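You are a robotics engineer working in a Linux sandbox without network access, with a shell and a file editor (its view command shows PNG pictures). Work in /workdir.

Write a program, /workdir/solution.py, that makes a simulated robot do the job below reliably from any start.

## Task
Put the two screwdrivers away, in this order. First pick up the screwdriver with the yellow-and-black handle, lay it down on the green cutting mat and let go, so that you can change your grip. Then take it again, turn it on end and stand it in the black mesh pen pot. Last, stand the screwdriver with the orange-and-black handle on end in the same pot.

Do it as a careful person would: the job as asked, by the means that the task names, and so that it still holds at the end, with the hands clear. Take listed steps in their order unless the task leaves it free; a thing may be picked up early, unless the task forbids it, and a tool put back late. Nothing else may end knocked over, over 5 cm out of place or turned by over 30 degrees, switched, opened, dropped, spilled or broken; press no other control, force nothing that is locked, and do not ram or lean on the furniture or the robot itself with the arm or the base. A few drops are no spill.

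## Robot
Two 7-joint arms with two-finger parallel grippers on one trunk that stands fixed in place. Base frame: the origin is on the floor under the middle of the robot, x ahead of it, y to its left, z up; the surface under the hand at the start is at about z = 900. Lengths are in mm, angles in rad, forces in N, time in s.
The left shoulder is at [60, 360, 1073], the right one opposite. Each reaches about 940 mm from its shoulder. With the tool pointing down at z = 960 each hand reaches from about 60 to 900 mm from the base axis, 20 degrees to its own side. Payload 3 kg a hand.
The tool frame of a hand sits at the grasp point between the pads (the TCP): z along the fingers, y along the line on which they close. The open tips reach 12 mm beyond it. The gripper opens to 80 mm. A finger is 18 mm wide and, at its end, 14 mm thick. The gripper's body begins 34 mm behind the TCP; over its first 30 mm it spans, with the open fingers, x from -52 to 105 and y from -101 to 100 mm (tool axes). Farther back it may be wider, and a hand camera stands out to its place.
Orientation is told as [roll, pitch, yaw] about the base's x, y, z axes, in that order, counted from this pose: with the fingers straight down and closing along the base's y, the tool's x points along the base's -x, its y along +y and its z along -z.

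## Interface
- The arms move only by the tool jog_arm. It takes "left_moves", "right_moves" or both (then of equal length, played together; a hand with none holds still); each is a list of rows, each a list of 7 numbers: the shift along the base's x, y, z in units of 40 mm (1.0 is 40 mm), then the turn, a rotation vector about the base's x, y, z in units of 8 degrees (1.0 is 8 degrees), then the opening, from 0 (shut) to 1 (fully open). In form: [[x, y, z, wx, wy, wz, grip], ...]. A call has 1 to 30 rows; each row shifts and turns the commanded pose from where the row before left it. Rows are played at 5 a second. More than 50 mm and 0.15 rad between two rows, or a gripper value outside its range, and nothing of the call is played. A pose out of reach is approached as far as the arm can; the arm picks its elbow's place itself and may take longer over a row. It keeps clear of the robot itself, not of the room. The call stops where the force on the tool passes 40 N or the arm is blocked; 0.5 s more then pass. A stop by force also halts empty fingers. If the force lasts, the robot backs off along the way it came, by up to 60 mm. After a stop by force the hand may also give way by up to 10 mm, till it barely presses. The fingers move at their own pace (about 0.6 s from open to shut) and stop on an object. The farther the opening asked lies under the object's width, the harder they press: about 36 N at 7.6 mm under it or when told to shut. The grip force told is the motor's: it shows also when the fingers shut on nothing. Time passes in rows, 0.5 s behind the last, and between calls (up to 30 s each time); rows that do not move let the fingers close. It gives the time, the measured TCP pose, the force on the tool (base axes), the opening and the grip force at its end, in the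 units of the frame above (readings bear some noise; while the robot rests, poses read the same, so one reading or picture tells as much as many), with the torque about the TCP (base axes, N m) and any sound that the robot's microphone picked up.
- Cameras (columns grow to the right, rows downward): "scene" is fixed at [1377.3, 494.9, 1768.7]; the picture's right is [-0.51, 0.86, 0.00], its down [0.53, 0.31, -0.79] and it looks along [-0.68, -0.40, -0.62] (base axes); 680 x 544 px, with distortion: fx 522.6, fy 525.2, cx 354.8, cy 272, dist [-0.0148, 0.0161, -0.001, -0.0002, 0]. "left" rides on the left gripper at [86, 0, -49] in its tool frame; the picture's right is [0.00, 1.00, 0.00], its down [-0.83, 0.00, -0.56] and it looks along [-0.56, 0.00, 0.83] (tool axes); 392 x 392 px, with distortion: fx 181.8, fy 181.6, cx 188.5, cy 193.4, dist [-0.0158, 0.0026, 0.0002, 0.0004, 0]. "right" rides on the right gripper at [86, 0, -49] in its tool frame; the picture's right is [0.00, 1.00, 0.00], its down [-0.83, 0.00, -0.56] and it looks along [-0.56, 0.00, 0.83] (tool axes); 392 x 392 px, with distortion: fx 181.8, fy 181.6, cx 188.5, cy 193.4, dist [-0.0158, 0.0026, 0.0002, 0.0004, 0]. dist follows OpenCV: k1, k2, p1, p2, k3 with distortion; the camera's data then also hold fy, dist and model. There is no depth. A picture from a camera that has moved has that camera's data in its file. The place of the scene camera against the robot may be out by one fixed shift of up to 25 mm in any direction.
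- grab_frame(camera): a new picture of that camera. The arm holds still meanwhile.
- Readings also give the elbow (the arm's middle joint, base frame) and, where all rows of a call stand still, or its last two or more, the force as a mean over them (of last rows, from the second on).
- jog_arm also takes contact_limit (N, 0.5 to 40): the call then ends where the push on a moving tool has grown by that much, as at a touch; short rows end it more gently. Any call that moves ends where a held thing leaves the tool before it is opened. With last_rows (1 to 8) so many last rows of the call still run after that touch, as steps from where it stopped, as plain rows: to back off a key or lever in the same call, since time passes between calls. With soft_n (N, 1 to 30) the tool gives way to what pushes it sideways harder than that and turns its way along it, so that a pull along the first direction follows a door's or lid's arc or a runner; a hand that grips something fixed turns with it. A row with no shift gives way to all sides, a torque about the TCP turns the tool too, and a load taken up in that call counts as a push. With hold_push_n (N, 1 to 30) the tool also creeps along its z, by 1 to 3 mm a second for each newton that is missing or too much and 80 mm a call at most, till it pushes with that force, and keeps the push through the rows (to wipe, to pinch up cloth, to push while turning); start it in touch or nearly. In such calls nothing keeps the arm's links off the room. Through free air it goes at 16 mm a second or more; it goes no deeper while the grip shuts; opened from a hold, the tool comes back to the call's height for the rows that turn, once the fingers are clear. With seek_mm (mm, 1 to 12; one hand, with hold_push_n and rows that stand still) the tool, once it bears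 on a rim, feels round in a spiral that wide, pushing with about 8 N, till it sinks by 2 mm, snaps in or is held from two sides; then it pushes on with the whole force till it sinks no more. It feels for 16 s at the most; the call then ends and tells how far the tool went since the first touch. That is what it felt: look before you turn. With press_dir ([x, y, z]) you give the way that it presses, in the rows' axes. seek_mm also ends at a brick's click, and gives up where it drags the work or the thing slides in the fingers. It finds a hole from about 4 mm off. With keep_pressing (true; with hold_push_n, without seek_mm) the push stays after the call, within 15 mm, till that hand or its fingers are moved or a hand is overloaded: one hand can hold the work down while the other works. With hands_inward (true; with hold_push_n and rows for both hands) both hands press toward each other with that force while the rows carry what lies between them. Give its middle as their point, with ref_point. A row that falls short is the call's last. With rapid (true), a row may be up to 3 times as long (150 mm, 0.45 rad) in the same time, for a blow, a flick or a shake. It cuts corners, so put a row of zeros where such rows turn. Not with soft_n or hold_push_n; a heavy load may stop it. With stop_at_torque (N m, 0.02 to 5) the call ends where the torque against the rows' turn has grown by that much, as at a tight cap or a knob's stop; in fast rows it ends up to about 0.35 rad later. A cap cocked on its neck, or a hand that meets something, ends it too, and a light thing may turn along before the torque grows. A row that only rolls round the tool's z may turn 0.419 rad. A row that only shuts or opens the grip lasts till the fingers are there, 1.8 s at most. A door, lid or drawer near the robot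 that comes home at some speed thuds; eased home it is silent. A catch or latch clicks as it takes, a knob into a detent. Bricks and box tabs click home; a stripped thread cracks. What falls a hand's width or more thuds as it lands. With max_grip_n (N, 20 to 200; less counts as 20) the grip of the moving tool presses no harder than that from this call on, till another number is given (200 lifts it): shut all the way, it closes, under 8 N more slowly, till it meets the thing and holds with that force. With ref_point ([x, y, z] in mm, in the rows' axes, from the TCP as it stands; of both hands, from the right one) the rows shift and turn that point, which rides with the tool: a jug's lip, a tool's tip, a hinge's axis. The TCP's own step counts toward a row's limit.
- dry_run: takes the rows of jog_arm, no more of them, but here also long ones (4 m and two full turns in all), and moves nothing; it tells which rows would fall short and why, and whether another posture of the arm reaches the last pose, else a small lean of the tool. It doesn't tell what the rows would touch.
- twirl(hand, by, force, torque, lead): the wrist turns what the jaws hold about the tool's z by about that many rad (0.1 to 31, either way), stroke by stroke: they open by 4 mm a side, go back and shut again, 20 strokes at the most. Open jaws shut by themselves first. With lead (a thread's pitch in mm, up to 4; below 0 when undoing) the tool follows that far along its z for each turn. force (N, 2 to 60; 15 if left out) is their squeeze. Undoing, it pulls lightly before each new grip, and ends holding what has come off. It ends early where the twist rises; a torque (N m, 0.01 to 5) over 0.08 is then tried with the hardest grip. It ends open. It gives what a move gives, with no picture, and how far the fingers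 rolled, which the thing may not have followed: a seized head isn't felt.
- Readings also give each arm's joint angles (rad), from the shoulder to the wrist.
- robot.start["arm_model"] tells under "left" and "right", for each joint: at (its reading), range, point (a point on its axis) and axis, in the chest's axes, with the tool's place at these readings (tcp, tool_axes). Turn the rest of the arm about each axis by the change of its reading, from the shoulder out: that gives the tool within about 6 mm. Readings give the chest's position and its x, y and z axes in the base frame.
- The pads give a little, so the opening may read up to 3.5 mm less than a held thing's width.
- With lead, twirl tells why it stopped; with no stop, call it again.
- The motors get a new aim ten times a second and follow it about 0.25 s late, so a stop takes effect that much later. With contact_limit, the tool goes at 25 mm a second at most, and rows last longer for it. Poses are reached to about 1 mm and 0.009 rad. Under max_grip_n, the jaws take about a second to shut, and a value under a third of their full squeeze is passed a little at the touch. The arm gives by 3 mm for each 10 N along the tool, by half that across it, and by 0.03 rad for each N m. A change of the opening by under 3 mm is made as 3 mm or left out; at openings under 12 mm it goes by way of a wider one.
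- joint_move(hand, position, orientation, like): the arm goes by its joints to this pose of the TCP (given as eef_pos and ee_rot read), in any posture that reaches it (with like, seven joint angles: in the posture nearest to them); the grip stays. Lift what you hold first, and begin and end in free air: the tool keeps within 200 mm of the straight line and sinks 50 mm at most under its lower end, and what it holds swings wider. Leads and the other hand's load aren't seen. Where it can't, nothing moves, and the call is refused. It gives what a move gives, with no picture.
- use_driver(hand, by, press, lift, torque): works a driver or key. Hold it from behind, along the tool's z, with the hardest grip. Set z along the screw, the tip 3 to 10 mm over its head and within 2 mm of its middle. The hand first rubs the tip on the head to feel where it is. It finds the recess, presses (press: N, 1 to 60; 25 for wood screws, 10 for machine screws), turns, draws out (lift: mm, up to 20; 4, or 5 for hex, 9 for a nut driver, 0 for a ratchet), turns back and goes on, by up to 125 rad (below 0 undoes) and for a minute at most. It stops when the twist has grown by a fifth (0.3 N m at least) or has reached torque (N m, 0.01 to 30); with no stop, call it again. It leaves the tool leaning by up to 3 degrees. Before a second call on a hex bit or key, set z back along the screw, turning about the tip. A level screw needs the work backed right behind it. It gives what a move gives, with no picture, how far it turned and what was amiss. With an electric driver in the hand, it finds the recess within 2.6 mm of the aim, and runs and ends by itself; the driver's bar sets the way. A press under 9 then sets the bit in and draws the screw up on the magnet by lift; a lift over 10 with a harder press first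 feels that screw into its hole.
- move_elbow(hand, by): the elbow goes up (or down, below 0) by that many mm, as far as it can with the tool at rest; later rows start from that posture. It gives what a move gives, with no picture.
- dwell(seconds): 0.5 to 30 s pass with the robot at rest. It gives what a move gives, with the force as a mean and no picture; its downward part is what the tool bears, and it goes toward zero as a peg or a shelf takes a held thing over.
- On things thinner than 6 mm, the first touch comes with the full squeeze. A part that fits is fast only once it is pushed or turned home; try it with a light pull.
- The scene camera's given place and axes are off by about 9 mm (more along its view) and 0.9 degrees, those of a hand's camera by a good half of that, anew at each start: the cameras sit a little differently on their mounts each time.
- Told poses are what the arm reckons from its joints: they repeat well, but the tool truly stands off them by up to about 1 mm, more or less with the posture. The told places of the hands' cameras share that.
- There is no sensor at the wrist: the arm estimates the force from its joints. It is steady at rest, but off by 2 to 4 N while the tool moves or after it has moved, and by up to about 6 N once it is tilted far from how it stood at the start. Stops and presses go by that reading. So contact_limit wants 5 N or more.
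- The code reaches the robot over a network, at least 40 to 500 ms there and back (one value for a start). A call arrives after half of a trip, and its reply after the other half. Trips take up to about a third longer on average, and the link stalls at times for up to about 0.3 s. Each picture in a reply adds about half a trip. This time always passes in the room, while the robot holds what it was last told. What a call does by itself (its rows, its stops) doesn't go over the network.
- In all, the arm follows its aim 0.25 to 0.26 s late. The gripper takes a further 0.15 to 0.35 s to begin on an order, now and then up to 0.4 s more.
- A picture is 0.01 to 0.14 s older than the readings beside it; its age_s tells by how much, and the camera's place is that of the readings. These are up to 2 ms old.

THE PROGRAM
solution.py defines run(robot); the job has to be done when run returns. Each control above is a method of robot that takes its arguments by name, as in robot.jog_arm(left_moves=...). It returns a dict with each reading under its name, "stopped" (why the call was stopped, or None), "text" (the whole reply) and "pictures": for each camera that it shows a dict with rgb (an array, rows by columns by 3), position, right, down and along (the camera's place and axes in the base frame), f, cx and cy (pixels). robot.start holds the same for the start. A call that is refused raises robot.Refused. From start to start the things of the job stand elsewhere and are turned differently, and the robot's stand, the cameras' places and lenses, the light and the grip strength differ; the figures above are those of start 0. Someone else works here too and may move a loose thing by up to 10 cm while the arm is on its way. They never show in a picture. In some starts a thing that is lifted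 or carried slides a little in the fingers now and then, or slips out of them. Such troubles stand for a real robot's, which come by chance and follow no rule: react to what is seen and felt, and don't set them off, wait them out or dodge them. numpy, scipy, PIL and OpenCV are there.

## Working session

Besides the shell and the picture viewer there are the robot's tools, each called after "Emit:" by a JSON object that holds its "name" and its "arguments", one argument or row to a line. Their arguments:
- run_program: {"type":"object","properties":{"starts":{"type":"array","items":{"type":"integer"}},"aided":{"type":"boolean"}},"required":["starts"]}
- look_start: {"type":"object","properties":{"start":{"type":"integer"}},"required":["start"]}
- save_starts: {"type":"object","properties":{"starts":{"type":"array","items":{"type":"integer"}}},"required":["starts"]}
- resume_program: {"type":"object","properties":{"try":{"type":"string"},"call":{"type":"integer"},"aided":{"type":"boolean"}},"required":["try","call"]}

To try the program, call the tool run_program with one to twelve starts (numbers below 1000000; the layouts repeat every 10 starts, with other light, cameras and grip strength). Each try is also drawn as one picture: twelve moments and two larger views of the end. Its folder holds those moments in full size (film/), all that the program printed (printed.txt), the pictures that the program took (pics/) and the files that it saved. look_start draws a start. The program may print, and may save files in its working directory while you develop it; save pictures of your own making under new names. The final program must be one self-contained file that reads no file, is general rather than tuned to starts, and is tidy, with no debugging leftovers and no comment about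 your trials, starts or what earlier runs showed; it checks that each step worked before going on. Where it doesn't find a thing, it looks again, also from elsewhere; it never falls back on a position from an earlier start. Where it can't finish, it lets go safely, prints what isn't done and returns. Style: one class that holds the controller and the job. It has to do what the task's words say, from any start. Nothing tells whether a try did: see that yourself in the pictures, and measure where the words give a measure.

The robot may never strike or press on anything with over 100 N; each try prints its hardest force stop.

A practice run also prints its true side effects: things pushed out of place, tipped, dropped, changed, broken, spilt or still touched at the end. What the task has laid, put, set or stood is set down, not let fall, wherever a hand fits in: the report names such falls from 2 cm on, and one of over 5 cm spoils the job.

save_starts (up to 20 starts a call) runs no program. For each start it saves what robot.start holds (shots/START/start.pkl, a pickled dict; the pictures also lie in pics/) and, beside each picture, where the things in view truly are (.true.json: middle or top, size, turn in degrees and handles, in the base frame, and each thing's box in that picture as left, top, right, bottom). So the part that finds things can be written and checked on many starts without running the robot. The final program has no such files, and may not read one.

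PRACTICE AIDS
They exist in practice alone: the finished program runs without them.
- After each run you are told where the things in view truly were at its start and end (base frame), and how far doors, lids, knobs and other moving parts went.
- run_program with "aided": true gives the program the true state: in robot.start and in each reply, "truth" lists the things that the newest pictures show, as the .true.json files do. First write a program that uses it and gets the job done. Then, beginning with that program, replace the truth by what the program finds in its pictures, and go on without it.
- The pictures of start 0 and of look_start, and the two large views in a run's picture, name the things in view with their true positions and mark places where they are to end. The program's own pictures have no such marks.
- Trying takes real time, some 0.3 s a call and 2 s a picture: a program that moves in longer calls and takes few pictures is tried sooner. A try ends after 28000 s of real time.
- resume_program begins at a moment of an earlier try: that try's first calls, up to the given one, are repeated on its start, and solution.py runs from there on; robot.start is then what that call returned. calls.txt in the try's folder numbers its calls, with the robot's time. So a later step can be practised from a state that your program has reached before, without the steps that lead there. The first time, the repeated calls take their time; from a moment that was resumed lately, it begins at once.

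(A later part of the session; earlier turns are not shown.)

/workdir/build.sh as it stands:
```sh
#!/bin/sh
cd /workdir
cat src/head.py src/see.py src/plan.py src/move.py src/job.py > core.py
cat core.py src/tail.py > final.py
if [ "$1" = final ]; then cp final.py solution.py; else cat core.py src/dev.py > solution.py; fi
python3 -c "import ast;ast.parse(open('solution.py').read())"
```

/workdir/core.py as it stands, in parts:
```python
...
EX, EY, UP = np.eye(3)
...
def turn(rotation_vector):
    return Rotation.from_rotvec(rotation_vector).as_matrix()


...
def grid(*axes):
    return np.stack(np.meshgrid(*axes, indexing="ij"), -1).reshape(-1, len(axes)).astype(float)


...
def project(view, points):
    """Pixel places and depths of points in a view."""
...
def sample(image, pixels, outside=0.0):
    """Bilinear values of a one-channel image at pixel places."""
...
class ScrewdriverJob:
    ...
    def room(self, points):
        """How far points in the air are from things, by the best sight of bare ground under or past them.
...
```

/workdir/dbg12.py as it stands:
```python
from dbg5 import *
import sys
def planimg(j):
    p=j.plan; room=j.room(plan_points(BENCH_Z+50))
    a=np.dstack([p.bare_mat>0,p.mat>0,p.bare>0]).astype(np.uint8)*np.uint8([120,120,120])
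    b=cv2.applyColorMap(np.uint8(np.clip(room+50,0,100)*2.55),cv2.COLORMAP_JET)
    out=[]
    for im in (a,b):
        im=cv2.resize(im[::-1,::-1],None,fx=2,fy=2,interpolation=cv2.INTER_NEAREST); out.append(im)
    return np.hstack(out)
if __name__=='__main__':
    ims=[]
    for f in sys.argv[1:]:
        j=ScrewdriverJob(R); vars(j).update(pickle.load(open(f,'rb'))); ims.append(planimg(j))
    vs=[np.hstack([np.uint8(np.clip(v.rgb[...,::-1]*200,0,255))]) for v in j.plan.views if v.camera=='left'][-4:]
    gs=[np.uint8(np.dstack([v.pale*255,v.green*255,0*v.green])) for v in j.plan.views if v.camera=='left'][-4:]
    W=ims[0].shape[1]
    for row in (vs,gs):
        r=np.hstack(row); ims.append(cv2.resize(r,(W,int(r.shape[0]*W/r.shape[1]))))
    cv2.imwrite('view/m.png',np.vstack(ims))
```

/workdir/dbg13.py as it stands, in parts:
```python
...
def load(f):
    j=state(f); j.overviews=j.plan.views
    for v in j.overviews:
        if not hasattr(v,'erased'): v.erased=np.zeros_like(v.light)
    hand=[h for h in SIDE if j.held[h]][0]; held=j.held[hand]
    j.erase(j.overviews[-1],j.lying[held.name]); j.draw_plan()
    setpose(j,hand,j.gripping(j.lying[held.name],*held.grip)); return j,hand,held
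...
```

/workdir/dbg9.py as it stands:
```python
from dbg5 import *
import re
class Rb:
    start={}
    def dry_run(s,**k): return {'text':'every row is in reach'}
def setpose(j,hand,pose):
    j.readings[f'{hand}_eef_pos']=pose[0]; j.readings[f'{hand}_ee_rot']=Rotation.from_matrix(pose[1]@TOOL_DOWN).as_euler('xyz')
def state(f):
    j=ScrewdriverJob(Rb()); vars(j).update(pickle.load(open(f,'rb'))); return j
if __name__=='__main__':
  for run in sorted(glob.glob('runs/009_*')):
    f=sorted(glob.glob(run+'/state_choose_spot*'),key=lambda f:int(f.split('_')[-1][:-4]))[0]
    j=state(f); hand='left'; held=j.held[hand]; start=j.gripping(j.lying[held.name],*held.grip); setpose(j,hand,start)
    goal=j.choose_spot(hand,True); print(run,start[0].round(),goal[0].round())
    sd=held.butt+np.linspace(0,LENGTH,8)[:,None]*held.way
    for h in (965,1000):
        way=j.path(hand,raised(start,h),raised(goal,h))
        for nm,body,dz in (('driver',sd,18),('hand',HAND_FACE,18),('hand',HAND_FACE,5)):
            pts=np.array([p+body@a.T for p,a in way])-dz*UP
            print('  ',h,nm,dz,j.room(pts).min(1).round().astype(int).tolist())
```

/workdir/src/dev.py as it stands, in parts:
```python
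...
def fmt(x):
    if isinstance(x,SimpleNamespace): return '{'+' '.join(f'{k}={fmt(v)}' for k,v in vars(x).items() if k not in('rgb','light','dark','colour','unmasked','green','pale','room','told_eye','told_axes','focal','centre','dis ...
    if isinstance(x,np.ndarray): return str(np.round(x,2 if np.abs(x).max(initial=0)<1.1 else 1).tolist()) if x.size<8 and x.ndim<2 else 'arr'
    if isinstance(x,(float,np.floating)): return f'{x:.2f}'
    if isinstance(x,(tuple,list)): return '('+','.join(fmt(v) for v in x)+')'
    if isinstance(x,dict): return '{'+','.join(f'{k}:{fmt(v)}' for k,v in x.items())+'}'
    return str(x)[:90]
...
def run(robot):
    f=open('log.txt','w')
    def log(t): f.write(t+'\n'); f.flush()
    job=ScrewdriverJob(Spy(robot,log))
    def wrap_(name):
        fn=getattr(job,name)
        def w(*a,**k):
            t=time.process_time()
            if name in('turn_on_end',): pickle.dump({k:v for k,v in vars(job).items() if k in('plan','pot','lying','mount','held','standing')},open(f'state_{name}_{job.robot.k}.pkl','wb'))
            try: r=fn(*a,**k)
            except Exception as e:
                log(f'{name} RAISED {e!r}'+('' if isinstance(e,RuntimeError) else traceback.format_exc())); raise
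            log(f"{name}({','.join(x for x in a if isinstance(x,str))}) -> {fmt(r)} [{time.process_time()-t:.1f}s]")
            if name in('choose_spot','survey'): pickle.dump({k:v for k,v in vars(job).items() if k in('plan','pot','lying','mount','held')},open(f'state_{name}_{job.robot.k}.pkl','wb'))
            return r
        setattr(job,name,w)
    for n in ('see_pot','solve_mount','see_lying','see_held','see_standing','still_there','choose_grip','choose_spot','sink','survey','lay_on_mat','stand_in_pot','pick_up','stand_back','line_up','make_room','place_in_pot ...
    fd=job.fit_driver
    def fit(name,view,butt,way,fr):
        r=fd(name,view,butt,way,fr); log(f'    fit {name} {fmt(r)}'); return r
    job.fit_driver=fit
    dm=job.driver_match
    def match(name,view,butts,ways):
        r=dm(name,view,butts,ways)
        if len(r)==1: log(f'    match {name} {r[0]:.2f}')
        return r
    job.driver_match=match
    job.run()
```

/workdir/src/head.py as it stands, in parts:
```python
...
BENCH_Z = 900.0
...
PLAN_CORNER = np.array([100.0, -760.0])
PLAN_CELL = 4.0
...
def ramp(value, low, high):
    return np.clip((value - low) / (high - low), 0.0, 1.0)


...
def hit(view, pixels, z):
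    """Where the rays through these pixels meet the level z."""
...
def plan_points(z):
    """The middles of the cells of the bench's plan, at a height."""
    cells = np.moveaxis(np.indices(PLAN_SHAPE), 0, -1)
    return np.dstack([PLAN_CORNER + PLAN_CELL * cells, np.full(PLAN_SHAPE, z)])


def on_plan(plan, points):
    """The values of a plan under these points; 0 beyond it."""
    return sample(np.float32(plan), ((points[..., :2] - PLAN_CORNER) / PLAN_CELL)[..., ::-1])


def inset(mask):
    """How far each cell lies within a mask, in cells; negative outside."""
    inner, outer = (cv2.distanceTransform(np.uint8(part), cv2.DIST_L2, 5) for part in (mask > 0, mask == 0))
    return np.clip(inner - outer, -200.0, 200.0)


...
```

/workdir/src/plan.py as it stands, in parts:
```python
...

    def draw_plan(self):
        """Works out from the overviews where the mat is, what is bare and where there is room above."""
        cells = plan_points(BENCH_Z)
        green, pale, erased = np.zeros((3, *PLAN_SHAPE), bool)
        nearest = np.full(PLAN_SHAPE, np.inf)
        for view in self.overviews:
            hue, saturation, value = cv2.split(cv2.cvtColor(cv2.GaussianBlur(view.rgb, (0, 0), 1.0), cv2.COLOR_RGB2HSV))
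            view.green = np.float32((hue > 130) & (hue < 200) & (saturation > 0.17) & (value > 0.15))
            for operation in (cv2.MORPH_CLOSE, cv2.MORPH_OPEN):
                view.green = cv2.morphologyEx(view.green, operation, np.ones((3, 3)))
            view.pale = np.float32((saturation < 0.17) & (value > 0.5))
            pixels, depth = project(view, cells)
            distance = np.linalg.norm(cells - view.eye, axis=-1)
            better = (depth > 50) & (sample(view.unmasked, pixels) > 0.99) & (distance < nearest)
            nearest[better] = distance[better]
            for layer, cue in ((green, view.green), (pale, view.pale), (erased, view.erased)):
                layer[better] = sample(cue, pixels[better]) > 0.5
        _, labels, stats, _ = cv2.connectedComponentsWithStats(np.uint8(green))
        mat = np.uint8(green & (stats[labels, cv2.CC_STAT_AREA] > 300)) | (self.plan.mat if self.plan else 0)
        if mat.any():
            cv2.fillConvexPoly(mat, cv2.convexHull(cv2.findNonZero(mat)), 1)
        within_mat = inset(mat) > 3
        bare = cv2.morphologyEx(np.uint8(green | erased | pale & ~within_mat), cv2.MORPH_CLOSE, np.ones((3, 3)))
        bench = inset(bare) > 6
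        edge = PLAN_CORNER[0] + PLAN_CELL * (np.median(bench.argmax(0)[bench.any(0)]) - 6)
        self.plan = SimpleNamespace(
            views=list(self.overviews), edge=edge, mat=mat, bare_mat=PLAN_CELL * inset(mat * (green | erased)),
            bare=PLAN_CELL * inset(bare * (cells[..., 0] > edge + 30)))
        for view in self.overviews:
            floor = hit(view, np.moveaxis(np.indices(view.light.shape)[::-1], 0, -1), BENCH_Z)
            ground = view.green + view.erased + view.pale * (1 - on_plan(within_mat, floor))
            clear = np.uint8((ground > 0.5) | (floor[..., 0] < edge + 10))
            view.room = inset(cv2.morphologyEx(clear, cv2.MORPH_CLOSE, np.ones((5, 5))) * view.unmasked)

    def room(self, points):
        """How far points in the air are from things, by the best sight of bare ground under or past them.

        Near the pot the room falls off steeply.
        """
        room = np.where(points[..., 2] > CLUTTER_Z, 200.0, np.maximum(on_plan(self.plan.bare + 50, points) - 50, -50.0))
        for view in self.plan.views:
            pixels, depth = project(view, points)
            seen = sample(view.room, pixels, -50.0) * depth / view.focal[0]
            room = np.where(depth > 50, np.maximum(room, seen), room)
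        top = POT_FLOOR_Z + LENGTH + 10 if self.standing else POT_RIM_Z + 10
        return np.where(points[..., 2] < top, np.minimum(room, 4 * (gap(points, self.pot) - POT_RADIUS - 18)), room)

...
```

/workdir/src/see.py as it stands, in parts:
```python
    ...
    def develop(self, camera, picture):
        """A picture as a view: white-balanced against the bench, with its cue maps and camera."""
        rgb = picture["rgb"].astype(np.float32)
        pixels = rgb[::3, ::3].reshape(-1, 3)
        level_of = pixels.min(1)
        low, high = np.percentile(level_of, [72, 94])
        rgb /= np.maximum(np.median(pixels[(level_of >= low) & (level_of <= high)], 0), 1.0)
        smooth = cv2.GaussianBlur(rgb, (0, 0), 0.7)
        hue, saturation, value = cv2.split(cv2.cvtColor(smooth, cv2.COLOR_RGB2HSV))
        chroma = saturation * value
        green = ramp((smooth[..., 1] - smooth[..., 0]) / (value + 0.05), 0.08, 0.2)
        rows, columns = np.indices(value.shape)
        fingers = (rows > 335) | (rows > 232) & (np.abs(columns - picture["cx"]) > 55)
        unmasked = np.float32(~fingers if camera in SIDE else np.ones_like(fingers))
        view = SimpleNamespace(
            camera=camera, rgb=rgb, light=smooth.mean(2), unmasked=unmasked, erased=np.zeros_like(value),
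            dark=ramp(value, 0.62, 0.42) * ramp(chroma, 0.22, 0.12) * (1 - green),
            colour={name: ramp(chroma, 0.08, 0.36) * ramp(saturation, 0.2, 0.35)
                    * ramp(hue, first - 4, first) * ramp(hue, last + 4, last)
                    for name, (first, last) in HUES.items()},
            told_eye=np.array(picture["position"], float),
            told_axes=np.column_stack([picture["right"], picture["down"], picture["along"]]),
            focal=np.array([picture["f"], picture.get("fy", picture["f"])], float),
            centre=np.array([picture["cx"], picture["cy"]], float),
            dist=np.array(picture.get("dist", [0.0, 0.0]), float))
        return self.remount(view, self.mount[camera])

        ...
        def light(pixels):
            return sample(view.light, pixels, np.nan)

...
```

View /workdir/view/m.png

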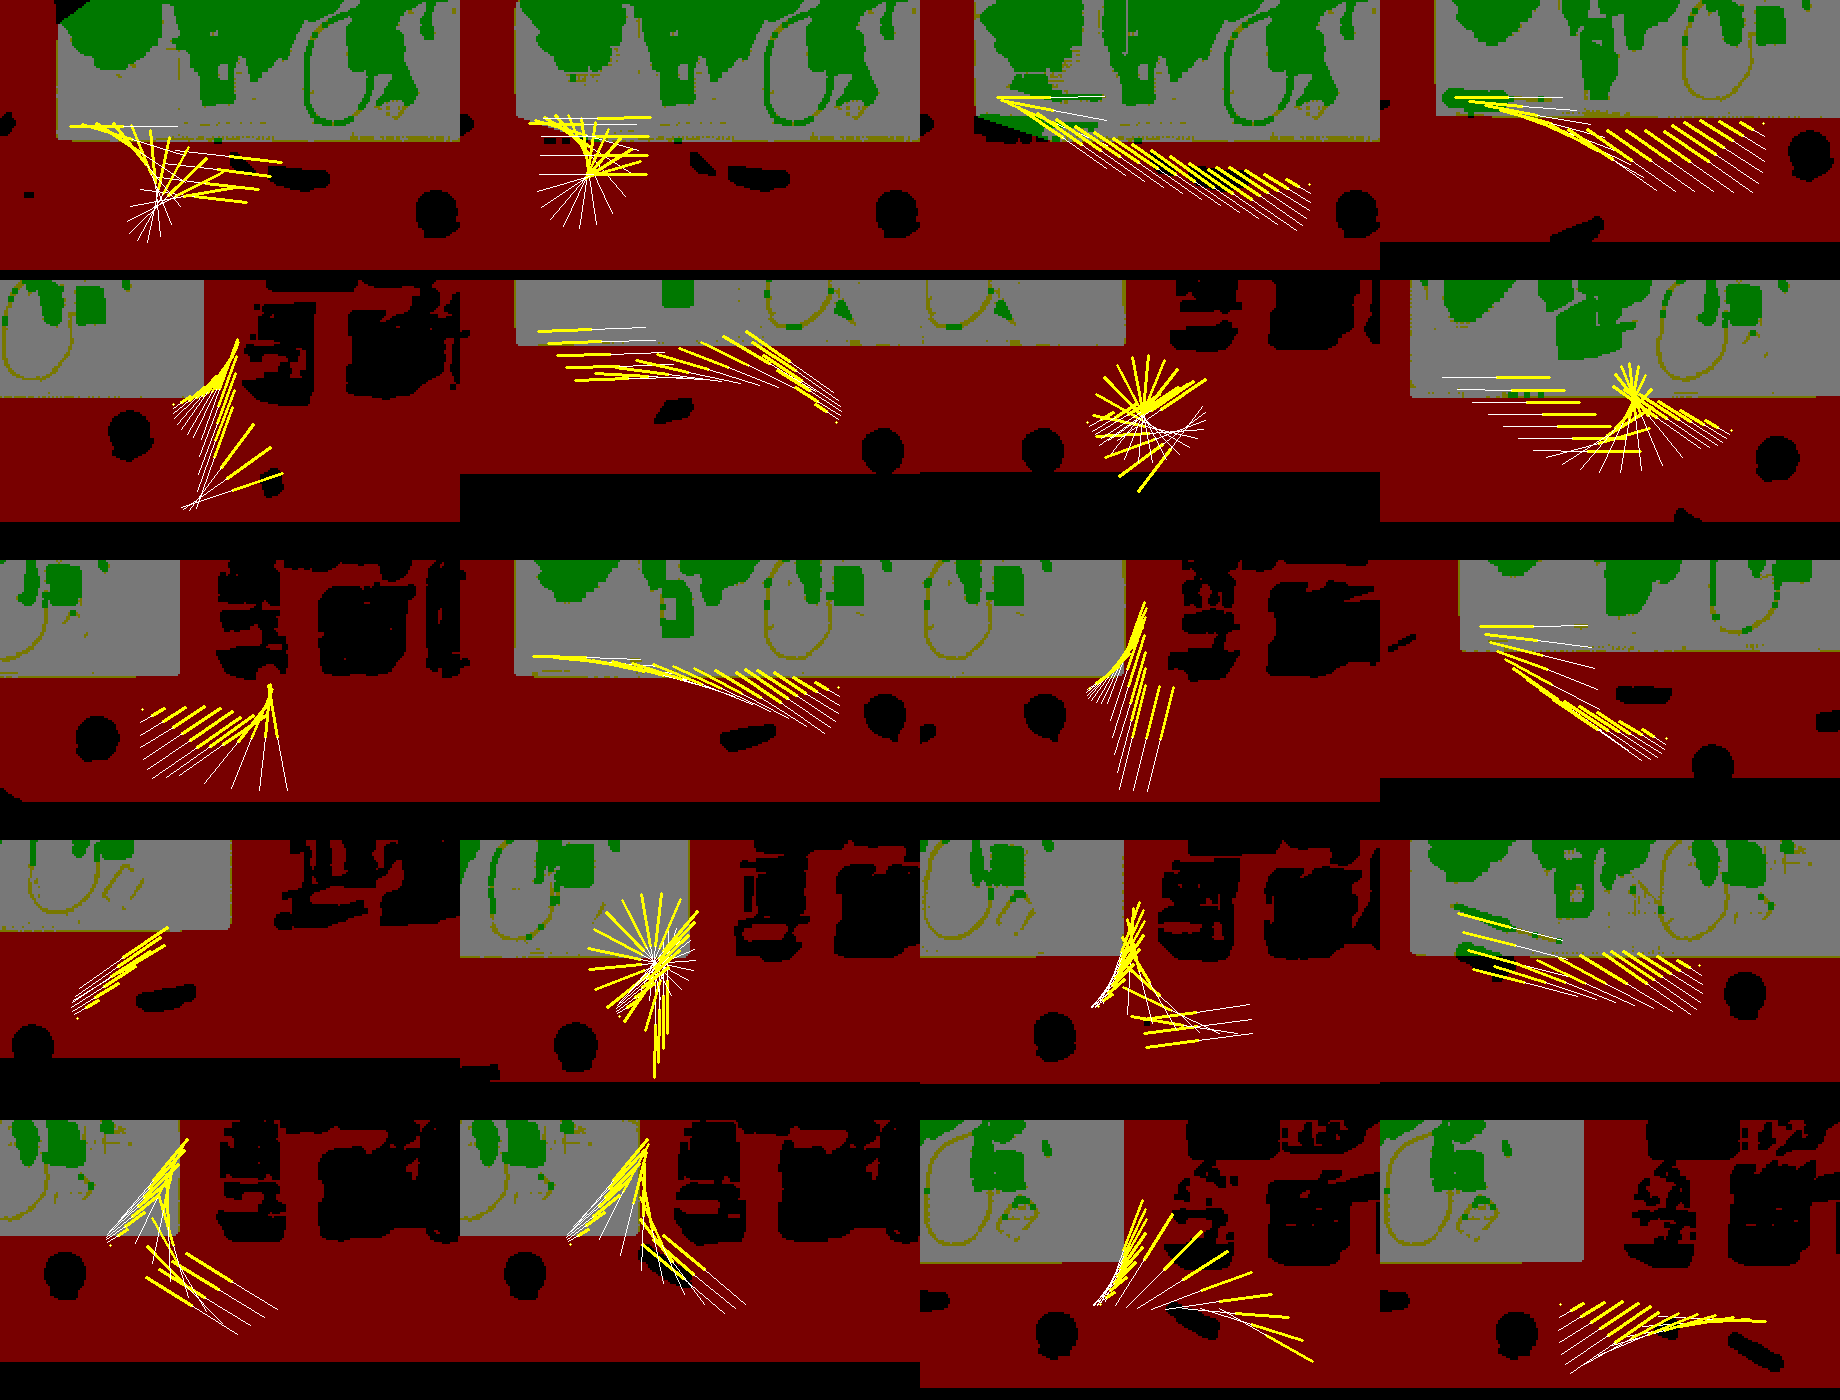

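```bash
cd /workdir && cat > dbg14.py <<'E'
from dbg13 import *
import json
def boxes(layout):
    out={}
    for s in (layout,layout+10):
      for f in glob.glob(f'shots/{s}/pics/*.true.json'):
        t=json.load(open(f))
        for x in (t if isinstance(t,list) else t.get('things',t)):
            if x.get('size') and x.get('centre') and 'screwdriver' not in x['name'] and x['name']!='pen pot' and x['centre'][0]<800 and 920<x['centre'][2]<1000: out[x['name']]=x
    return out
if __name__=='__main__':
  for run in sorted(glob.glob('runs/01[0-9]_*')):
    fs=sorted(glob.glob(run+'/state_t*'),key=lambda f:int(f.split('_')[-1][:-4]))
    if not fs: continue
    j,hand,held=load(fs[-1]); res=[]
    for n,b in boxes(int(run[-1])).items():
        if n not in('board programmer','air proof tester','printed meter cover','pressure logger'): continue
        ax=turn(np.radians(b['yaw'])*UP); h=np.array(b['size'])/2
        g=grid(np.linspace(-1,1,15),np.linspace(-1,1,15),[0])*h@ax.T+b['centre']; g[:,2]=947
        r=j.room(g); k=r.argmax(); res.append(f"{n[:9]} max {r.max():.0f} at {(g[k]-b['centre'])[:2].round()} >10:{(r>10).mean():.2f}")
    print(run[5:],' | '.join(res))
  print({n:(b['centre'],b['size'],b['yaw']) for n,b in boxes(0).items()})
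E
python3 dbg14.py
```

```text
010_start0 printed m max 13 at [-6. -0.] >10:0.02 | board pro max 17 at [-11.  62.] >10:0.14
010_start2 printed m max 7 at [-42. -33.] >10:0.00 | board pro max 24 at [80. 62.] >10:0.31
010_start3 printed m max 12 at [ 0. -9.] >10:0.01 | pressure  max 2 at [-38. -32.] >10:0.00 | board pro max 19 at [-80. -62.] >10:0.25
010_start8 printed m max 10 at [-6. -0.] >10:0.00 | pressure  max 2 at [-38. -32.] >10:0.00
011_start11 printed m max 11 at [-6. -0.] >10:0.01 | board pro max 37 at [57. 62.] >10:0.40
011_start14 board pro max 18 at [-69. -62.] >10:0.10 | printed m max 10 at [0. 0.] >10:0.00
011_start15 printed m max 10 at [-6. -0.] >10:0.00 | board pro max 24 at [80. 62.] >10:0.29
011_start16 board pro max 27 at [-23.  62.] >10:0.31 | printed m max 16 at [19.  1.] >10:0.06
011_start17 board pro max 21 at [-34.  62.] >10:0.24 | printed m max 11 at [-12.  -0.] >10:0.01
011_start19 board pro max 35 at [46. 62.] >10:0.44 | air proof max 26 at [10. 70.] >10:0.11 | printed m max 13 at [-6. -0.] >10:0.04
011_start21 printed m max 8 at [-6. -0.] >10:0.00 | board pro max 48 at [34. 62.] >10:0.46
011_start24 board pro max 29 at [ 0. 62.] >10:0.45 | printed m max 12 at [-6. -0.] >10:0.03
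{'printed meter cover': ([665.0, 323.0, 928.0], [87.0, 64.0, 51.0], 2.0), 'brass check valve': ([705.0, 250.0, 925.0], [45.0, 35.0, 72.0], 96.0), 'flow meter': ([788.0, 216.0, 932.0], [58.0, 96.0, 120.0], 62.0), 'board programmer': ([635.0, -400.0, 927.0], [124.0, 160.0, 55.0], -90.0), 'grey printed turbine body': ([731.0, 42.0, 921.0], [36.0, 44.0, 100.0], 97.0), 'white printed meter body': ([793.0, 294.0, 921.0], [36.0, 39.0, 105.0], 44.0)}
```

```bash
cd /workdir && cat > dbg15.py <<'E'
from dbg14 import *
ims=[]
for run in ('runs/011_start21','runs/011_start19'):
    fs=sorted(glob.glob(run+'/state_t*'),key=lambda f:int(f.split('_')[-1][:-4]))
    j,hand,held=load(fs[-1]); b=boxes(int(run[-1]))['board programmer']
    ax=turn(np.radians(b['yaw'])*UP); h=np.array(b['size'])/2
    g=grid(np.linspace(-1,1,15),np.linspace(-1,1,15),[0])*h@ax.T+b['centre']; g[:,2]=947
    cs=grid([-1,1],[-1,1],[-1,1])*h@ax.T+b['centre']
    sc=[]
    for v in j.plan.views:
        p,d=project(v,g); sc.append(np.where(d>50,sample(v.room,p,-50.)*d/v.focal[0],-50).max())
    print(np.round(sc))
    row=[]
    for k in np.argsort(sc)[::-1][:3]:
        v=j.plan.views[k]; c=np.int32(project(v,np.array(b['centre']))[0]).clip(70,322); S=4
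        im=np.uint8(np.clip(v.rgb[...,::-1]*200,0,255)); m=im.copy(); m[v.room>0]=m[v.room>0]//2+np.uint8([100,0,0])
        pair=[]
        for q in (im,m):
            q=cv2.resize(q,None,fx=2,fy=2)
            for p in project(v,cs)[0]: cv2.circle(q,tuple(np.int32(p*2)),2,(0,0,255),-1)
            pair.append(q[2*c[1]-140:2*c[1]+140,2*c[0]-140:2*c[0]+140])
        row+=pair
    ims.append(np.hstack(row))
cv2.imwrite('view/m.png',np.vstack(ims))
E
python3 dbg15.py
```

```text
[-112.   31. -102.   21.  -67.  -67.  -50.  -69.  -68.   19.  -22.  -50.
  -50.   11.   14.]
[ -89.   22. -106.   19.    9.  -39.  -16.  -71.    7.   20.    5.  -50.
  -50.   29.]
```

View /workdir/view/m.png

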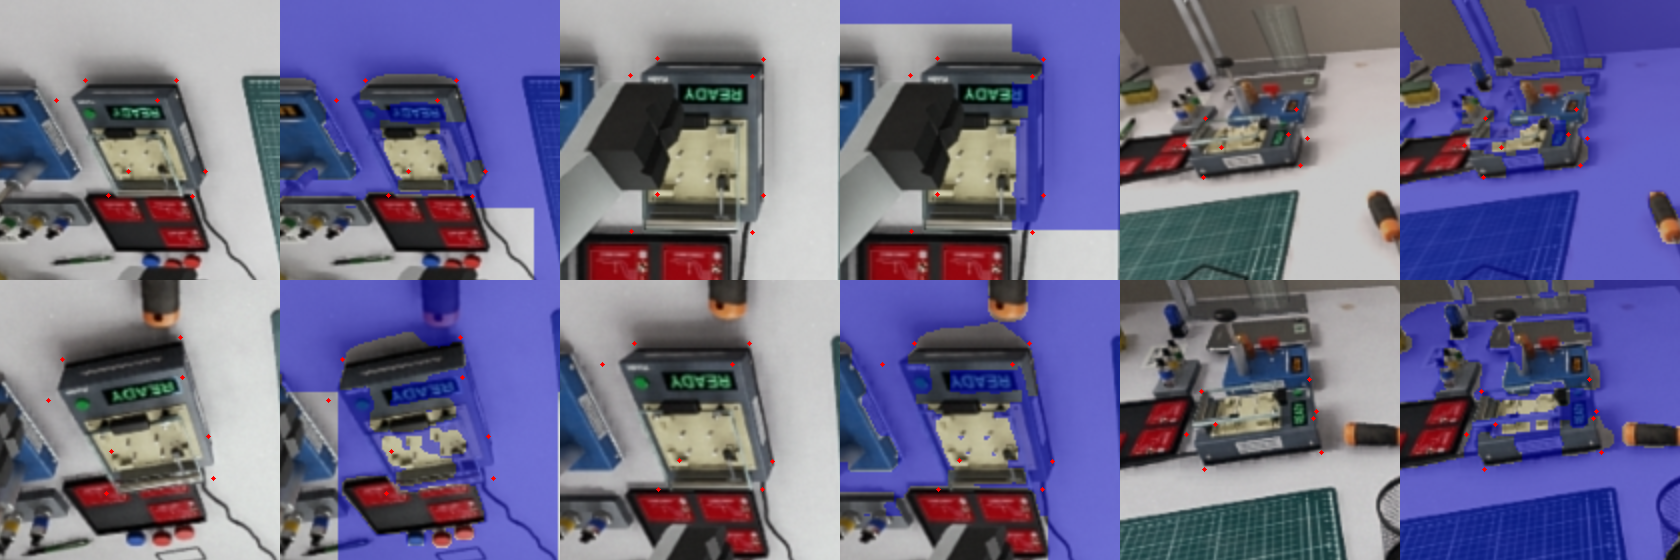

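```bash
cd /workdir && python3 - <<'E'
s=open('src/plan.py').read()
a=s.index("    def draw_plan("); b=s.index("    def room(")
s=s[:a]+'''    def draw_plan(self):
        """Works out from the overviews where the mat is, what is bare and where there is room above."""
        views, cells = list(self.overviews), plan_points(BENCH_Z)
        sights = [project(view, cells) for view in views]
        distances = np.array([np.where((depth > 50) & (sample(view.unmasked, pixels) > 0.99),
                                       np.linalg.norm(cells - view.eye, axis=-1), np.inf)
                              for view, (pixels, depth) in zip(views, sights)])

        def from_nearest(masks):
            values = np.array([sample(np.float32(mask), pixels) for mask, (pixels, _) in zip(masks, sights)])
            return (np.take_along_axis(values, distances.argmin(0)[None], 0)[0] > 0.5) & np.isfinite(distances.min(0))

        green = from_nearest(view.green for view in views)
        _, labels, stats, _ = cv2.connectedComponentsWithStats(np.uint8(green))
        mat = np.uint8(green & (stats[labels, cv2.CC_STAT_AREA] > 300)) | (self.plan.mat if self.plan else 0)
        if mat.any():
            cv2.fillConvexPoly(mat, cv2.convexHull(cv2.findNonZero(mat)), 1)
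        floors = [hit(view, np.moveaxis(np.indices(view.light.shape)[::-1], 0, -1), BENCH_Z) for view in views]
        grounds = []
        for view, floor in zip(views, floors):
            near_mat, within_mat = (on_plan(inset(mat) > cells_in, floor) > 0.5 for cells_in in (-4, 3))
            grounds.append(np.where(near_mat, closed(view.green | view.erased | view.pale & ~within_mat, 5),
                                    closed(opened(view.pale, 3) | view.erased, 3)))
        bare = from_nearest(grounds)
        bench = inset(bare) > 6
        edge = PLAN_CORNER[0] + PLAN_CELL * (np.median(bench.argmax(0)[bench.any(0)]) - 6)
        for view, floor, ground in zip(views, floors, grounds):
            view.room = inset(closed(ground | (floor[..., 0] < edge + 25), 3) * view.unmasked)
        self.plan = SimpleNamespace(
            views=views, edge=edge, mat=mat, bare=PLAN_CELL * inset(bare & (cells[..., 0] > edge + 30)),
            bare_mat=PLAN_CELL * inset(mat * from_nearest(view.green | view.erased for view in views)))

'''+s[b:]
open('src/plan.py','w').write(s)
def sub(path,old,new):
    s=open(path).read(); assert s.count(old)==1,(path,old,s.count(old)); open(path,'w').write(s.replace(old,new))
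sub('src/head.py','''def inset(mask):''','''def closed(mask, size):
    """A mask with its gaps narrower than size filled."""
    return cv2.morphologyEx(np.uint8(mask), cv2.MORPH_CLOSE, np.ones((size, size))) > 0


def opened(mask, size):
    """A mask without its parts narrower than size."""
    return ~closed(~mask, size)


def inset(mask):''')
sub('src/see.py',"light=smooth.mean(2), unmasked=unmasked, erased=np.zeros_like(value),","""light=smooth.mean(2), unmasked=unmasked, erased=np.zeros(value.shape, np.uint8),
            green=opened(closed((hue > 130) & (hue < 200) & (saturation > 0.17) & (value > 0.15), 3), 3),
            pale=(saturation < 0.17) & (value > 0.55),""")
sub('src/see.py',"""        green = ramp((smooth[..., 1] - smooth[..., 0]) / (value + 0.05), 0.08, 0.2)
""","""        greenish = ramp((smooth[..., 1] - smooth[..., 0]) / (value + 0.05), 0.08, 0.2)
""")
sub('src/see.py',"* (1 - green),","* (1 - greenish),")
E
./build.sh; python3 - <<'E'
s=open('/workdir/dbg13.py').read()
s=s.replace("""    for v in j.overviews:
        if not hasattr(v,'erased'): v.erased=np.zeros_like(v.light)
""","""    for k,v in enumerate(j.overviews):
        pic=dict(rgb=v.rgb*200,position=v.told_eye,right=v.told_axes[:,0],down=v.told_axes[:,1],along=v.told_axes[:,2],f=v.focal[0],fy=v.focal[1],cx=v.centre[0],cy=v.centre[1],dist=v.dist)
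        n=j.develop(v.camera,pic)
        if hasattr(v,'erased'): n.erased=np.uint8(v.erased)
        j.overviews[k]=n
    j.plan=None
""")
open('/workdir/dbg13.py','w').write(s)
E
python3 dbg14.py; python3 dbg15.py
```

```text
010_start0 printed m max 13 at [-6. -0.] >10:0.02 | board pro max 9 at [ 11. -62.] >10:0.00
010_start2 printed m max 7 at [-42. -33.] >10:0.00 | board pro max 13 at [80. 62.] >10:0.03
010_start3 printed m max 12 at [-12.  -0.] >10:0.02 | pressure  max 2 at [-38. -32.] >10:0.00 | board pro max 13 at [ 23. -62.] >10:0.06
010_start8 printed m max 10 at [0. 0.] >10:0.02 | pressure  max 2 at [-38. -32.] >10:0.00
011_start11 printed m max 12 at [-12.  -0.] >10:0.02 | board pro max 12 at [ 34. -62.] >10:0.06
011_start14 board pro max 11 at [ 11. -62.] >10:0.00 | printed m max 10 at [-6. -0.] >10:0.01
011_start15 printed m max 10 at [-6. -0.] >10:0.00 | board pro max 18 at [-11.  62.] >10:0.07
011_start16 board pro max 21 at [ 0. 62.] >10:0.12 | printed m max 16 at [19.  1.] >10:0.06
011_start17 board pro max 18 at [-11.  62.] >10:0.06 | printed m max 11 at [-12.  -0.] >10:0.01
011_start19 board pro max 24 at [23. 62.] >10:0.16 | air proof max 24 at [21. 70.] >10:0.06 | printed m max 14 at [-6. -0.] >10:0.04
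011_start21 printed m max 10 at [-6. -0.] >10:0.00 | board pro max 13 at [-80. -62.] >10:0.08
011_start24 board pro max 25 at [ 0. 62.] >10:0.23 | printed m max 12 at [-6. -0.] >10:0.04
{'printed meter cover': ([665.0, 323.0, 928.0], [87.0, 64.0, 51.0], 2.0), 'brass check valve': ([705.0, 250.0, 925.0], [45.0, 35.0, 72.0], 96.0), 'flow meter': ([788.0, 216.0, 932.0], [58.0, 96.0, 120.0], 62.0), 'board programmer': ([635.0, -400.0, 927.0], [124.0, 160.0, 55.0], -90.0), 'grey printed turbine body': ([731.0, 42.0, 921.0], [36.0, 44.0, 100.0], 97.0), 'white printed meter body': ([793.0, 294.0, 921.0], [36.0, 39.0, 105.0], 44.0)}
[-112.   13. -102.    7.  -67.  -67.  -50.  -69.  -68.   11.  -22.  -50.
  -50.    3.   11.]
[ -89.   12. -106.   18.   -4.  -39.  -16.  -71.    4.    8.  -19.  -50.
  -50.   21.]
```

View /workdir/view/m.png

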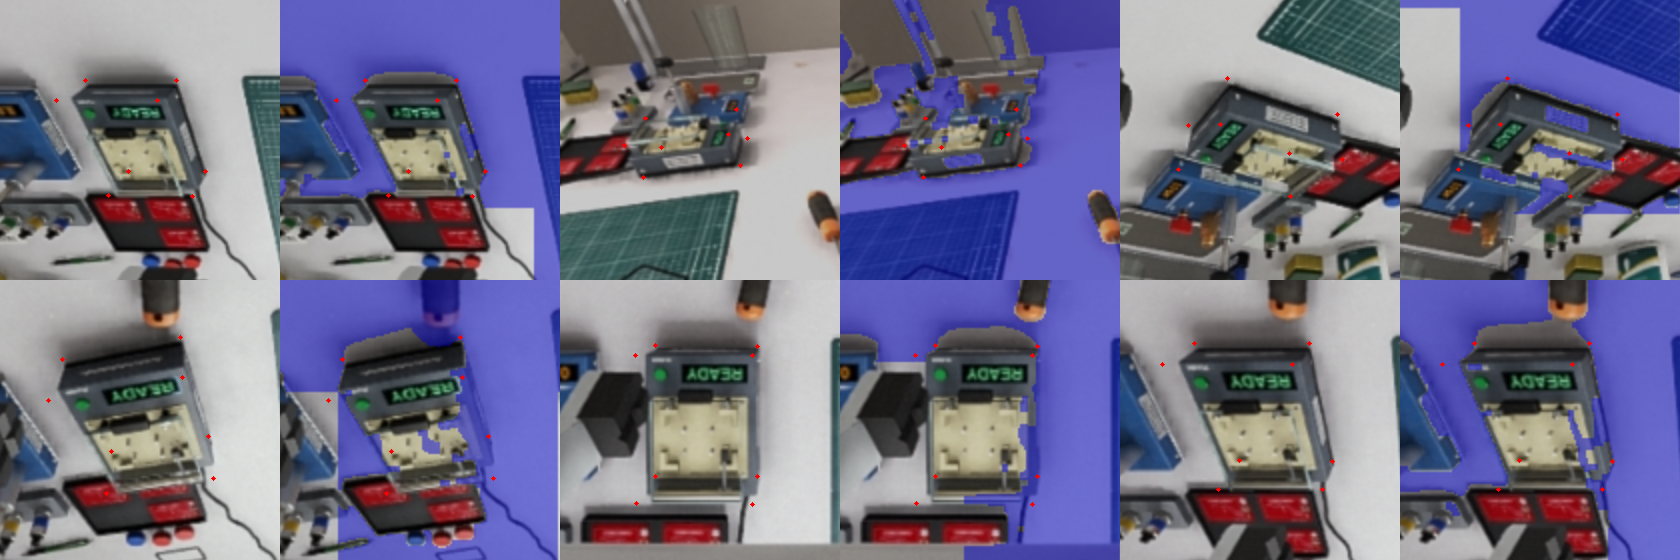

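```bash
cd /workdir && python3 - <<'E'
def sub(path,old,new):
    s=open(path).read(); assert s.count(old)==1,(path,old,s.count(old)); open(path,'w').write(s.replace(old,new))
sub('src/plan.py',"""            grounds.append(np.where(near_mat, closed(view.green | view.erased | view.pale & ~within_mat, 5),
                                    closed(opened(view.pale, 3) | view.erased, 3)))
""","""            even = cv2.morphologyEx(view.light, cv2.MORPH_GRADIENT, np.ones((3, 3))) < 0.13
            grounds.append(np.where(near_mat, closed(view.green | view.erased | view.pale & ~within_mat, 5),
                                    closed(opened(view.pale & even, 3) | view.erased, 3)))
""")
E
./build.sh; python3 dbg14.py | cut -c1-170; cat > dbg16.py <<'E'
from dbg14 import *
from dbg12 import planimg
ims=[]
for run in sys.argv[1:]:
    fs=sorted(glob.glob(run+'/state_t*'),key=lambda f:int(f.split('_')[-1][:-4]))
    j,hand,held=load(fs[-1]); print(run,j.plan.edge); ims.append(planimg(j)[120:400])
cv2.imwrite('view/m.png',np.vstack(ims))
E
python3 dbg16.py runs/011_start{11,15,16,19,24} runs/010_start8
```

```text
010_start0 printed m max 13 at [-6. -0.] >10:0.02 | board pro max 5 at [  0. -62.] >10:0.00
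010_start2 printed m max 7 at [-42. -33.] >10:0.00 | board pro max 8 at [-80. -62.] >10:0.00
010_start3 printed m max 12 at [-12.  -0.] >10:0.02 | pressure  max 2 at [-38. -32.] >10:0.00 | board pro max 7 at [-80. -62.] >10:0.00
010_start8 printed m max 10 at [0. 0.] >10:0.02 | pressure  max 2 at [-38. -32.] >10:0.00
011_start11 printed m max 12 at [-12.  -0.] >10:0.02 | board pro max 8 at [ 0. 62.] >10:0.00
011_start14 board pro max 7 at [ 11. -62.] >10:0.00 | printed m max 10 at [-6. -0.] >10:0.01
011_start15 printed m max 10 at [-6. -0.] >10:0.00 | board pro max 7 at [-80. -62.] >10:0.00
011_start16 board pro max 9 at [ 0. 62.] >10:0.00 | printed m max 16 at [19.  1.] >10:0.06
011_start17 board pro max 14 at [-80. -27.] >10:0.01 | printed m max 11 at [-12.  -0.] >10:0.01
011_start19 board pro max 12 at [57. 44.] >10:0.00 | air proof max 22 at [10. 70.] >10:0.03 | printed m max 14 at [-6. -0.] >10:0.04
011_start21 printed m max 10 at [-6. -0.] >10:0.00 | board pro max 8 at [-80. -62.] >10:0.00
011_start24 board pro max 22 at [11. 62.] >10:0.05 | printed m max 12 at [-6. -0.] >10:0.04
{'printed meter cover': ([665.0, 323.0, 928.0], [87.0, 64.0, 51.0], 2.0), 'brass check valve': ([705.0, 250.0, 925.0], [45.0, 35.0, 72.0], 96.0), 'flow meter': ([788.0, 2
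runs/011_start11 316.0
runs/011_start15 268.0
runs/011_start16 368.0
runs/011_start19 268.0
runs/011_start24 216.0
runs/010_start8 268.0
```

View /workdir/view/m.png

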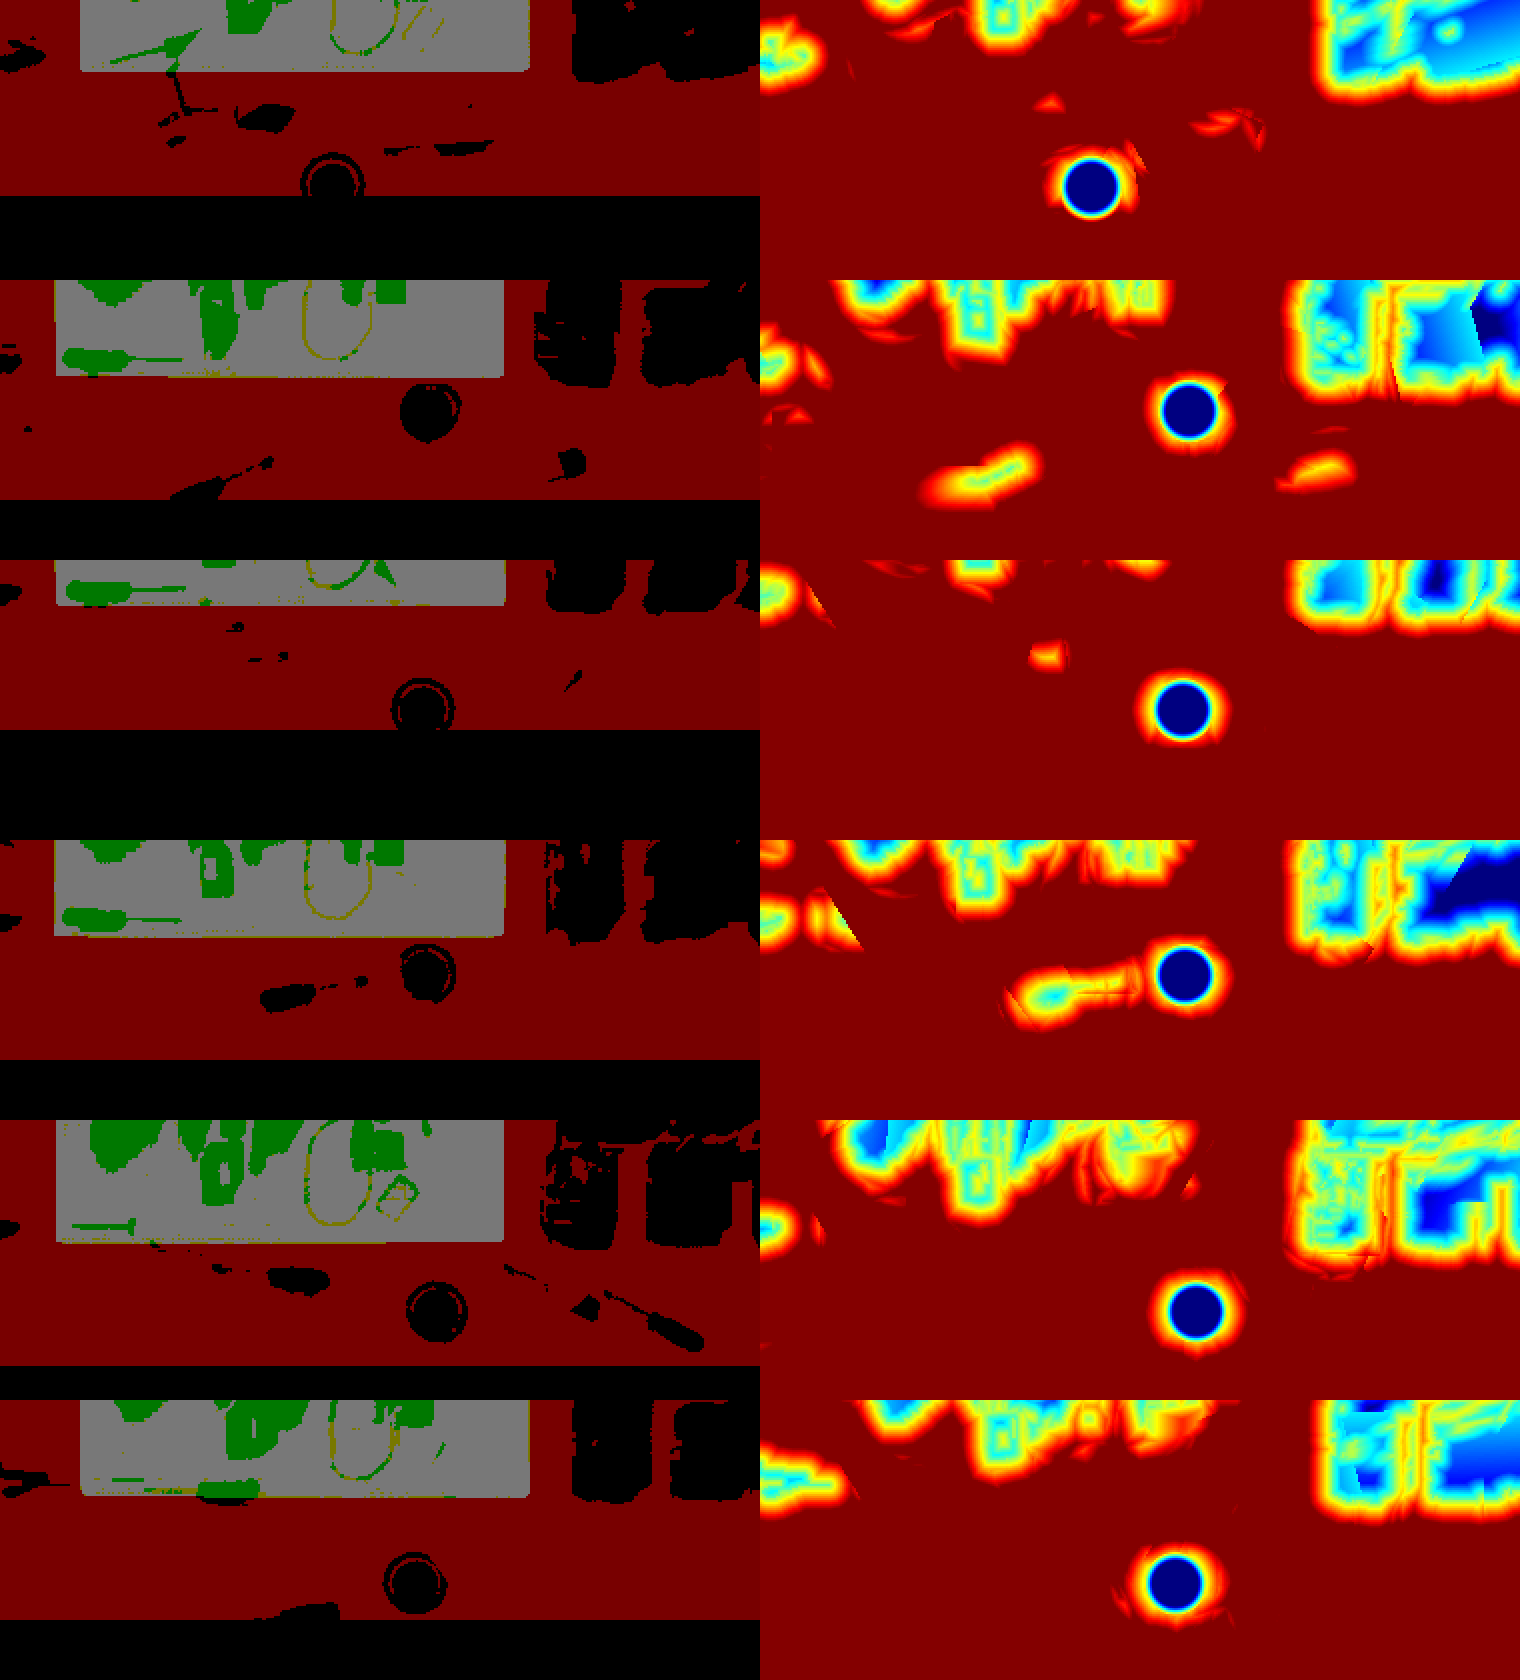

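```bash
cd /workdir && sed -i "s/'turn_on_end','carry','recover'/'turn_on_end','carry','recover','level_route','lay_down'/" src/dev.py && sed -i "s/'green','pale','room',/'green','pale','erased','room',/" src/dev.py && ./build.sh && du -sh runs && df -h . | tail -1
```

```text
8.9G	runs
/dev/vda        252G   11G   71G  13% /
```

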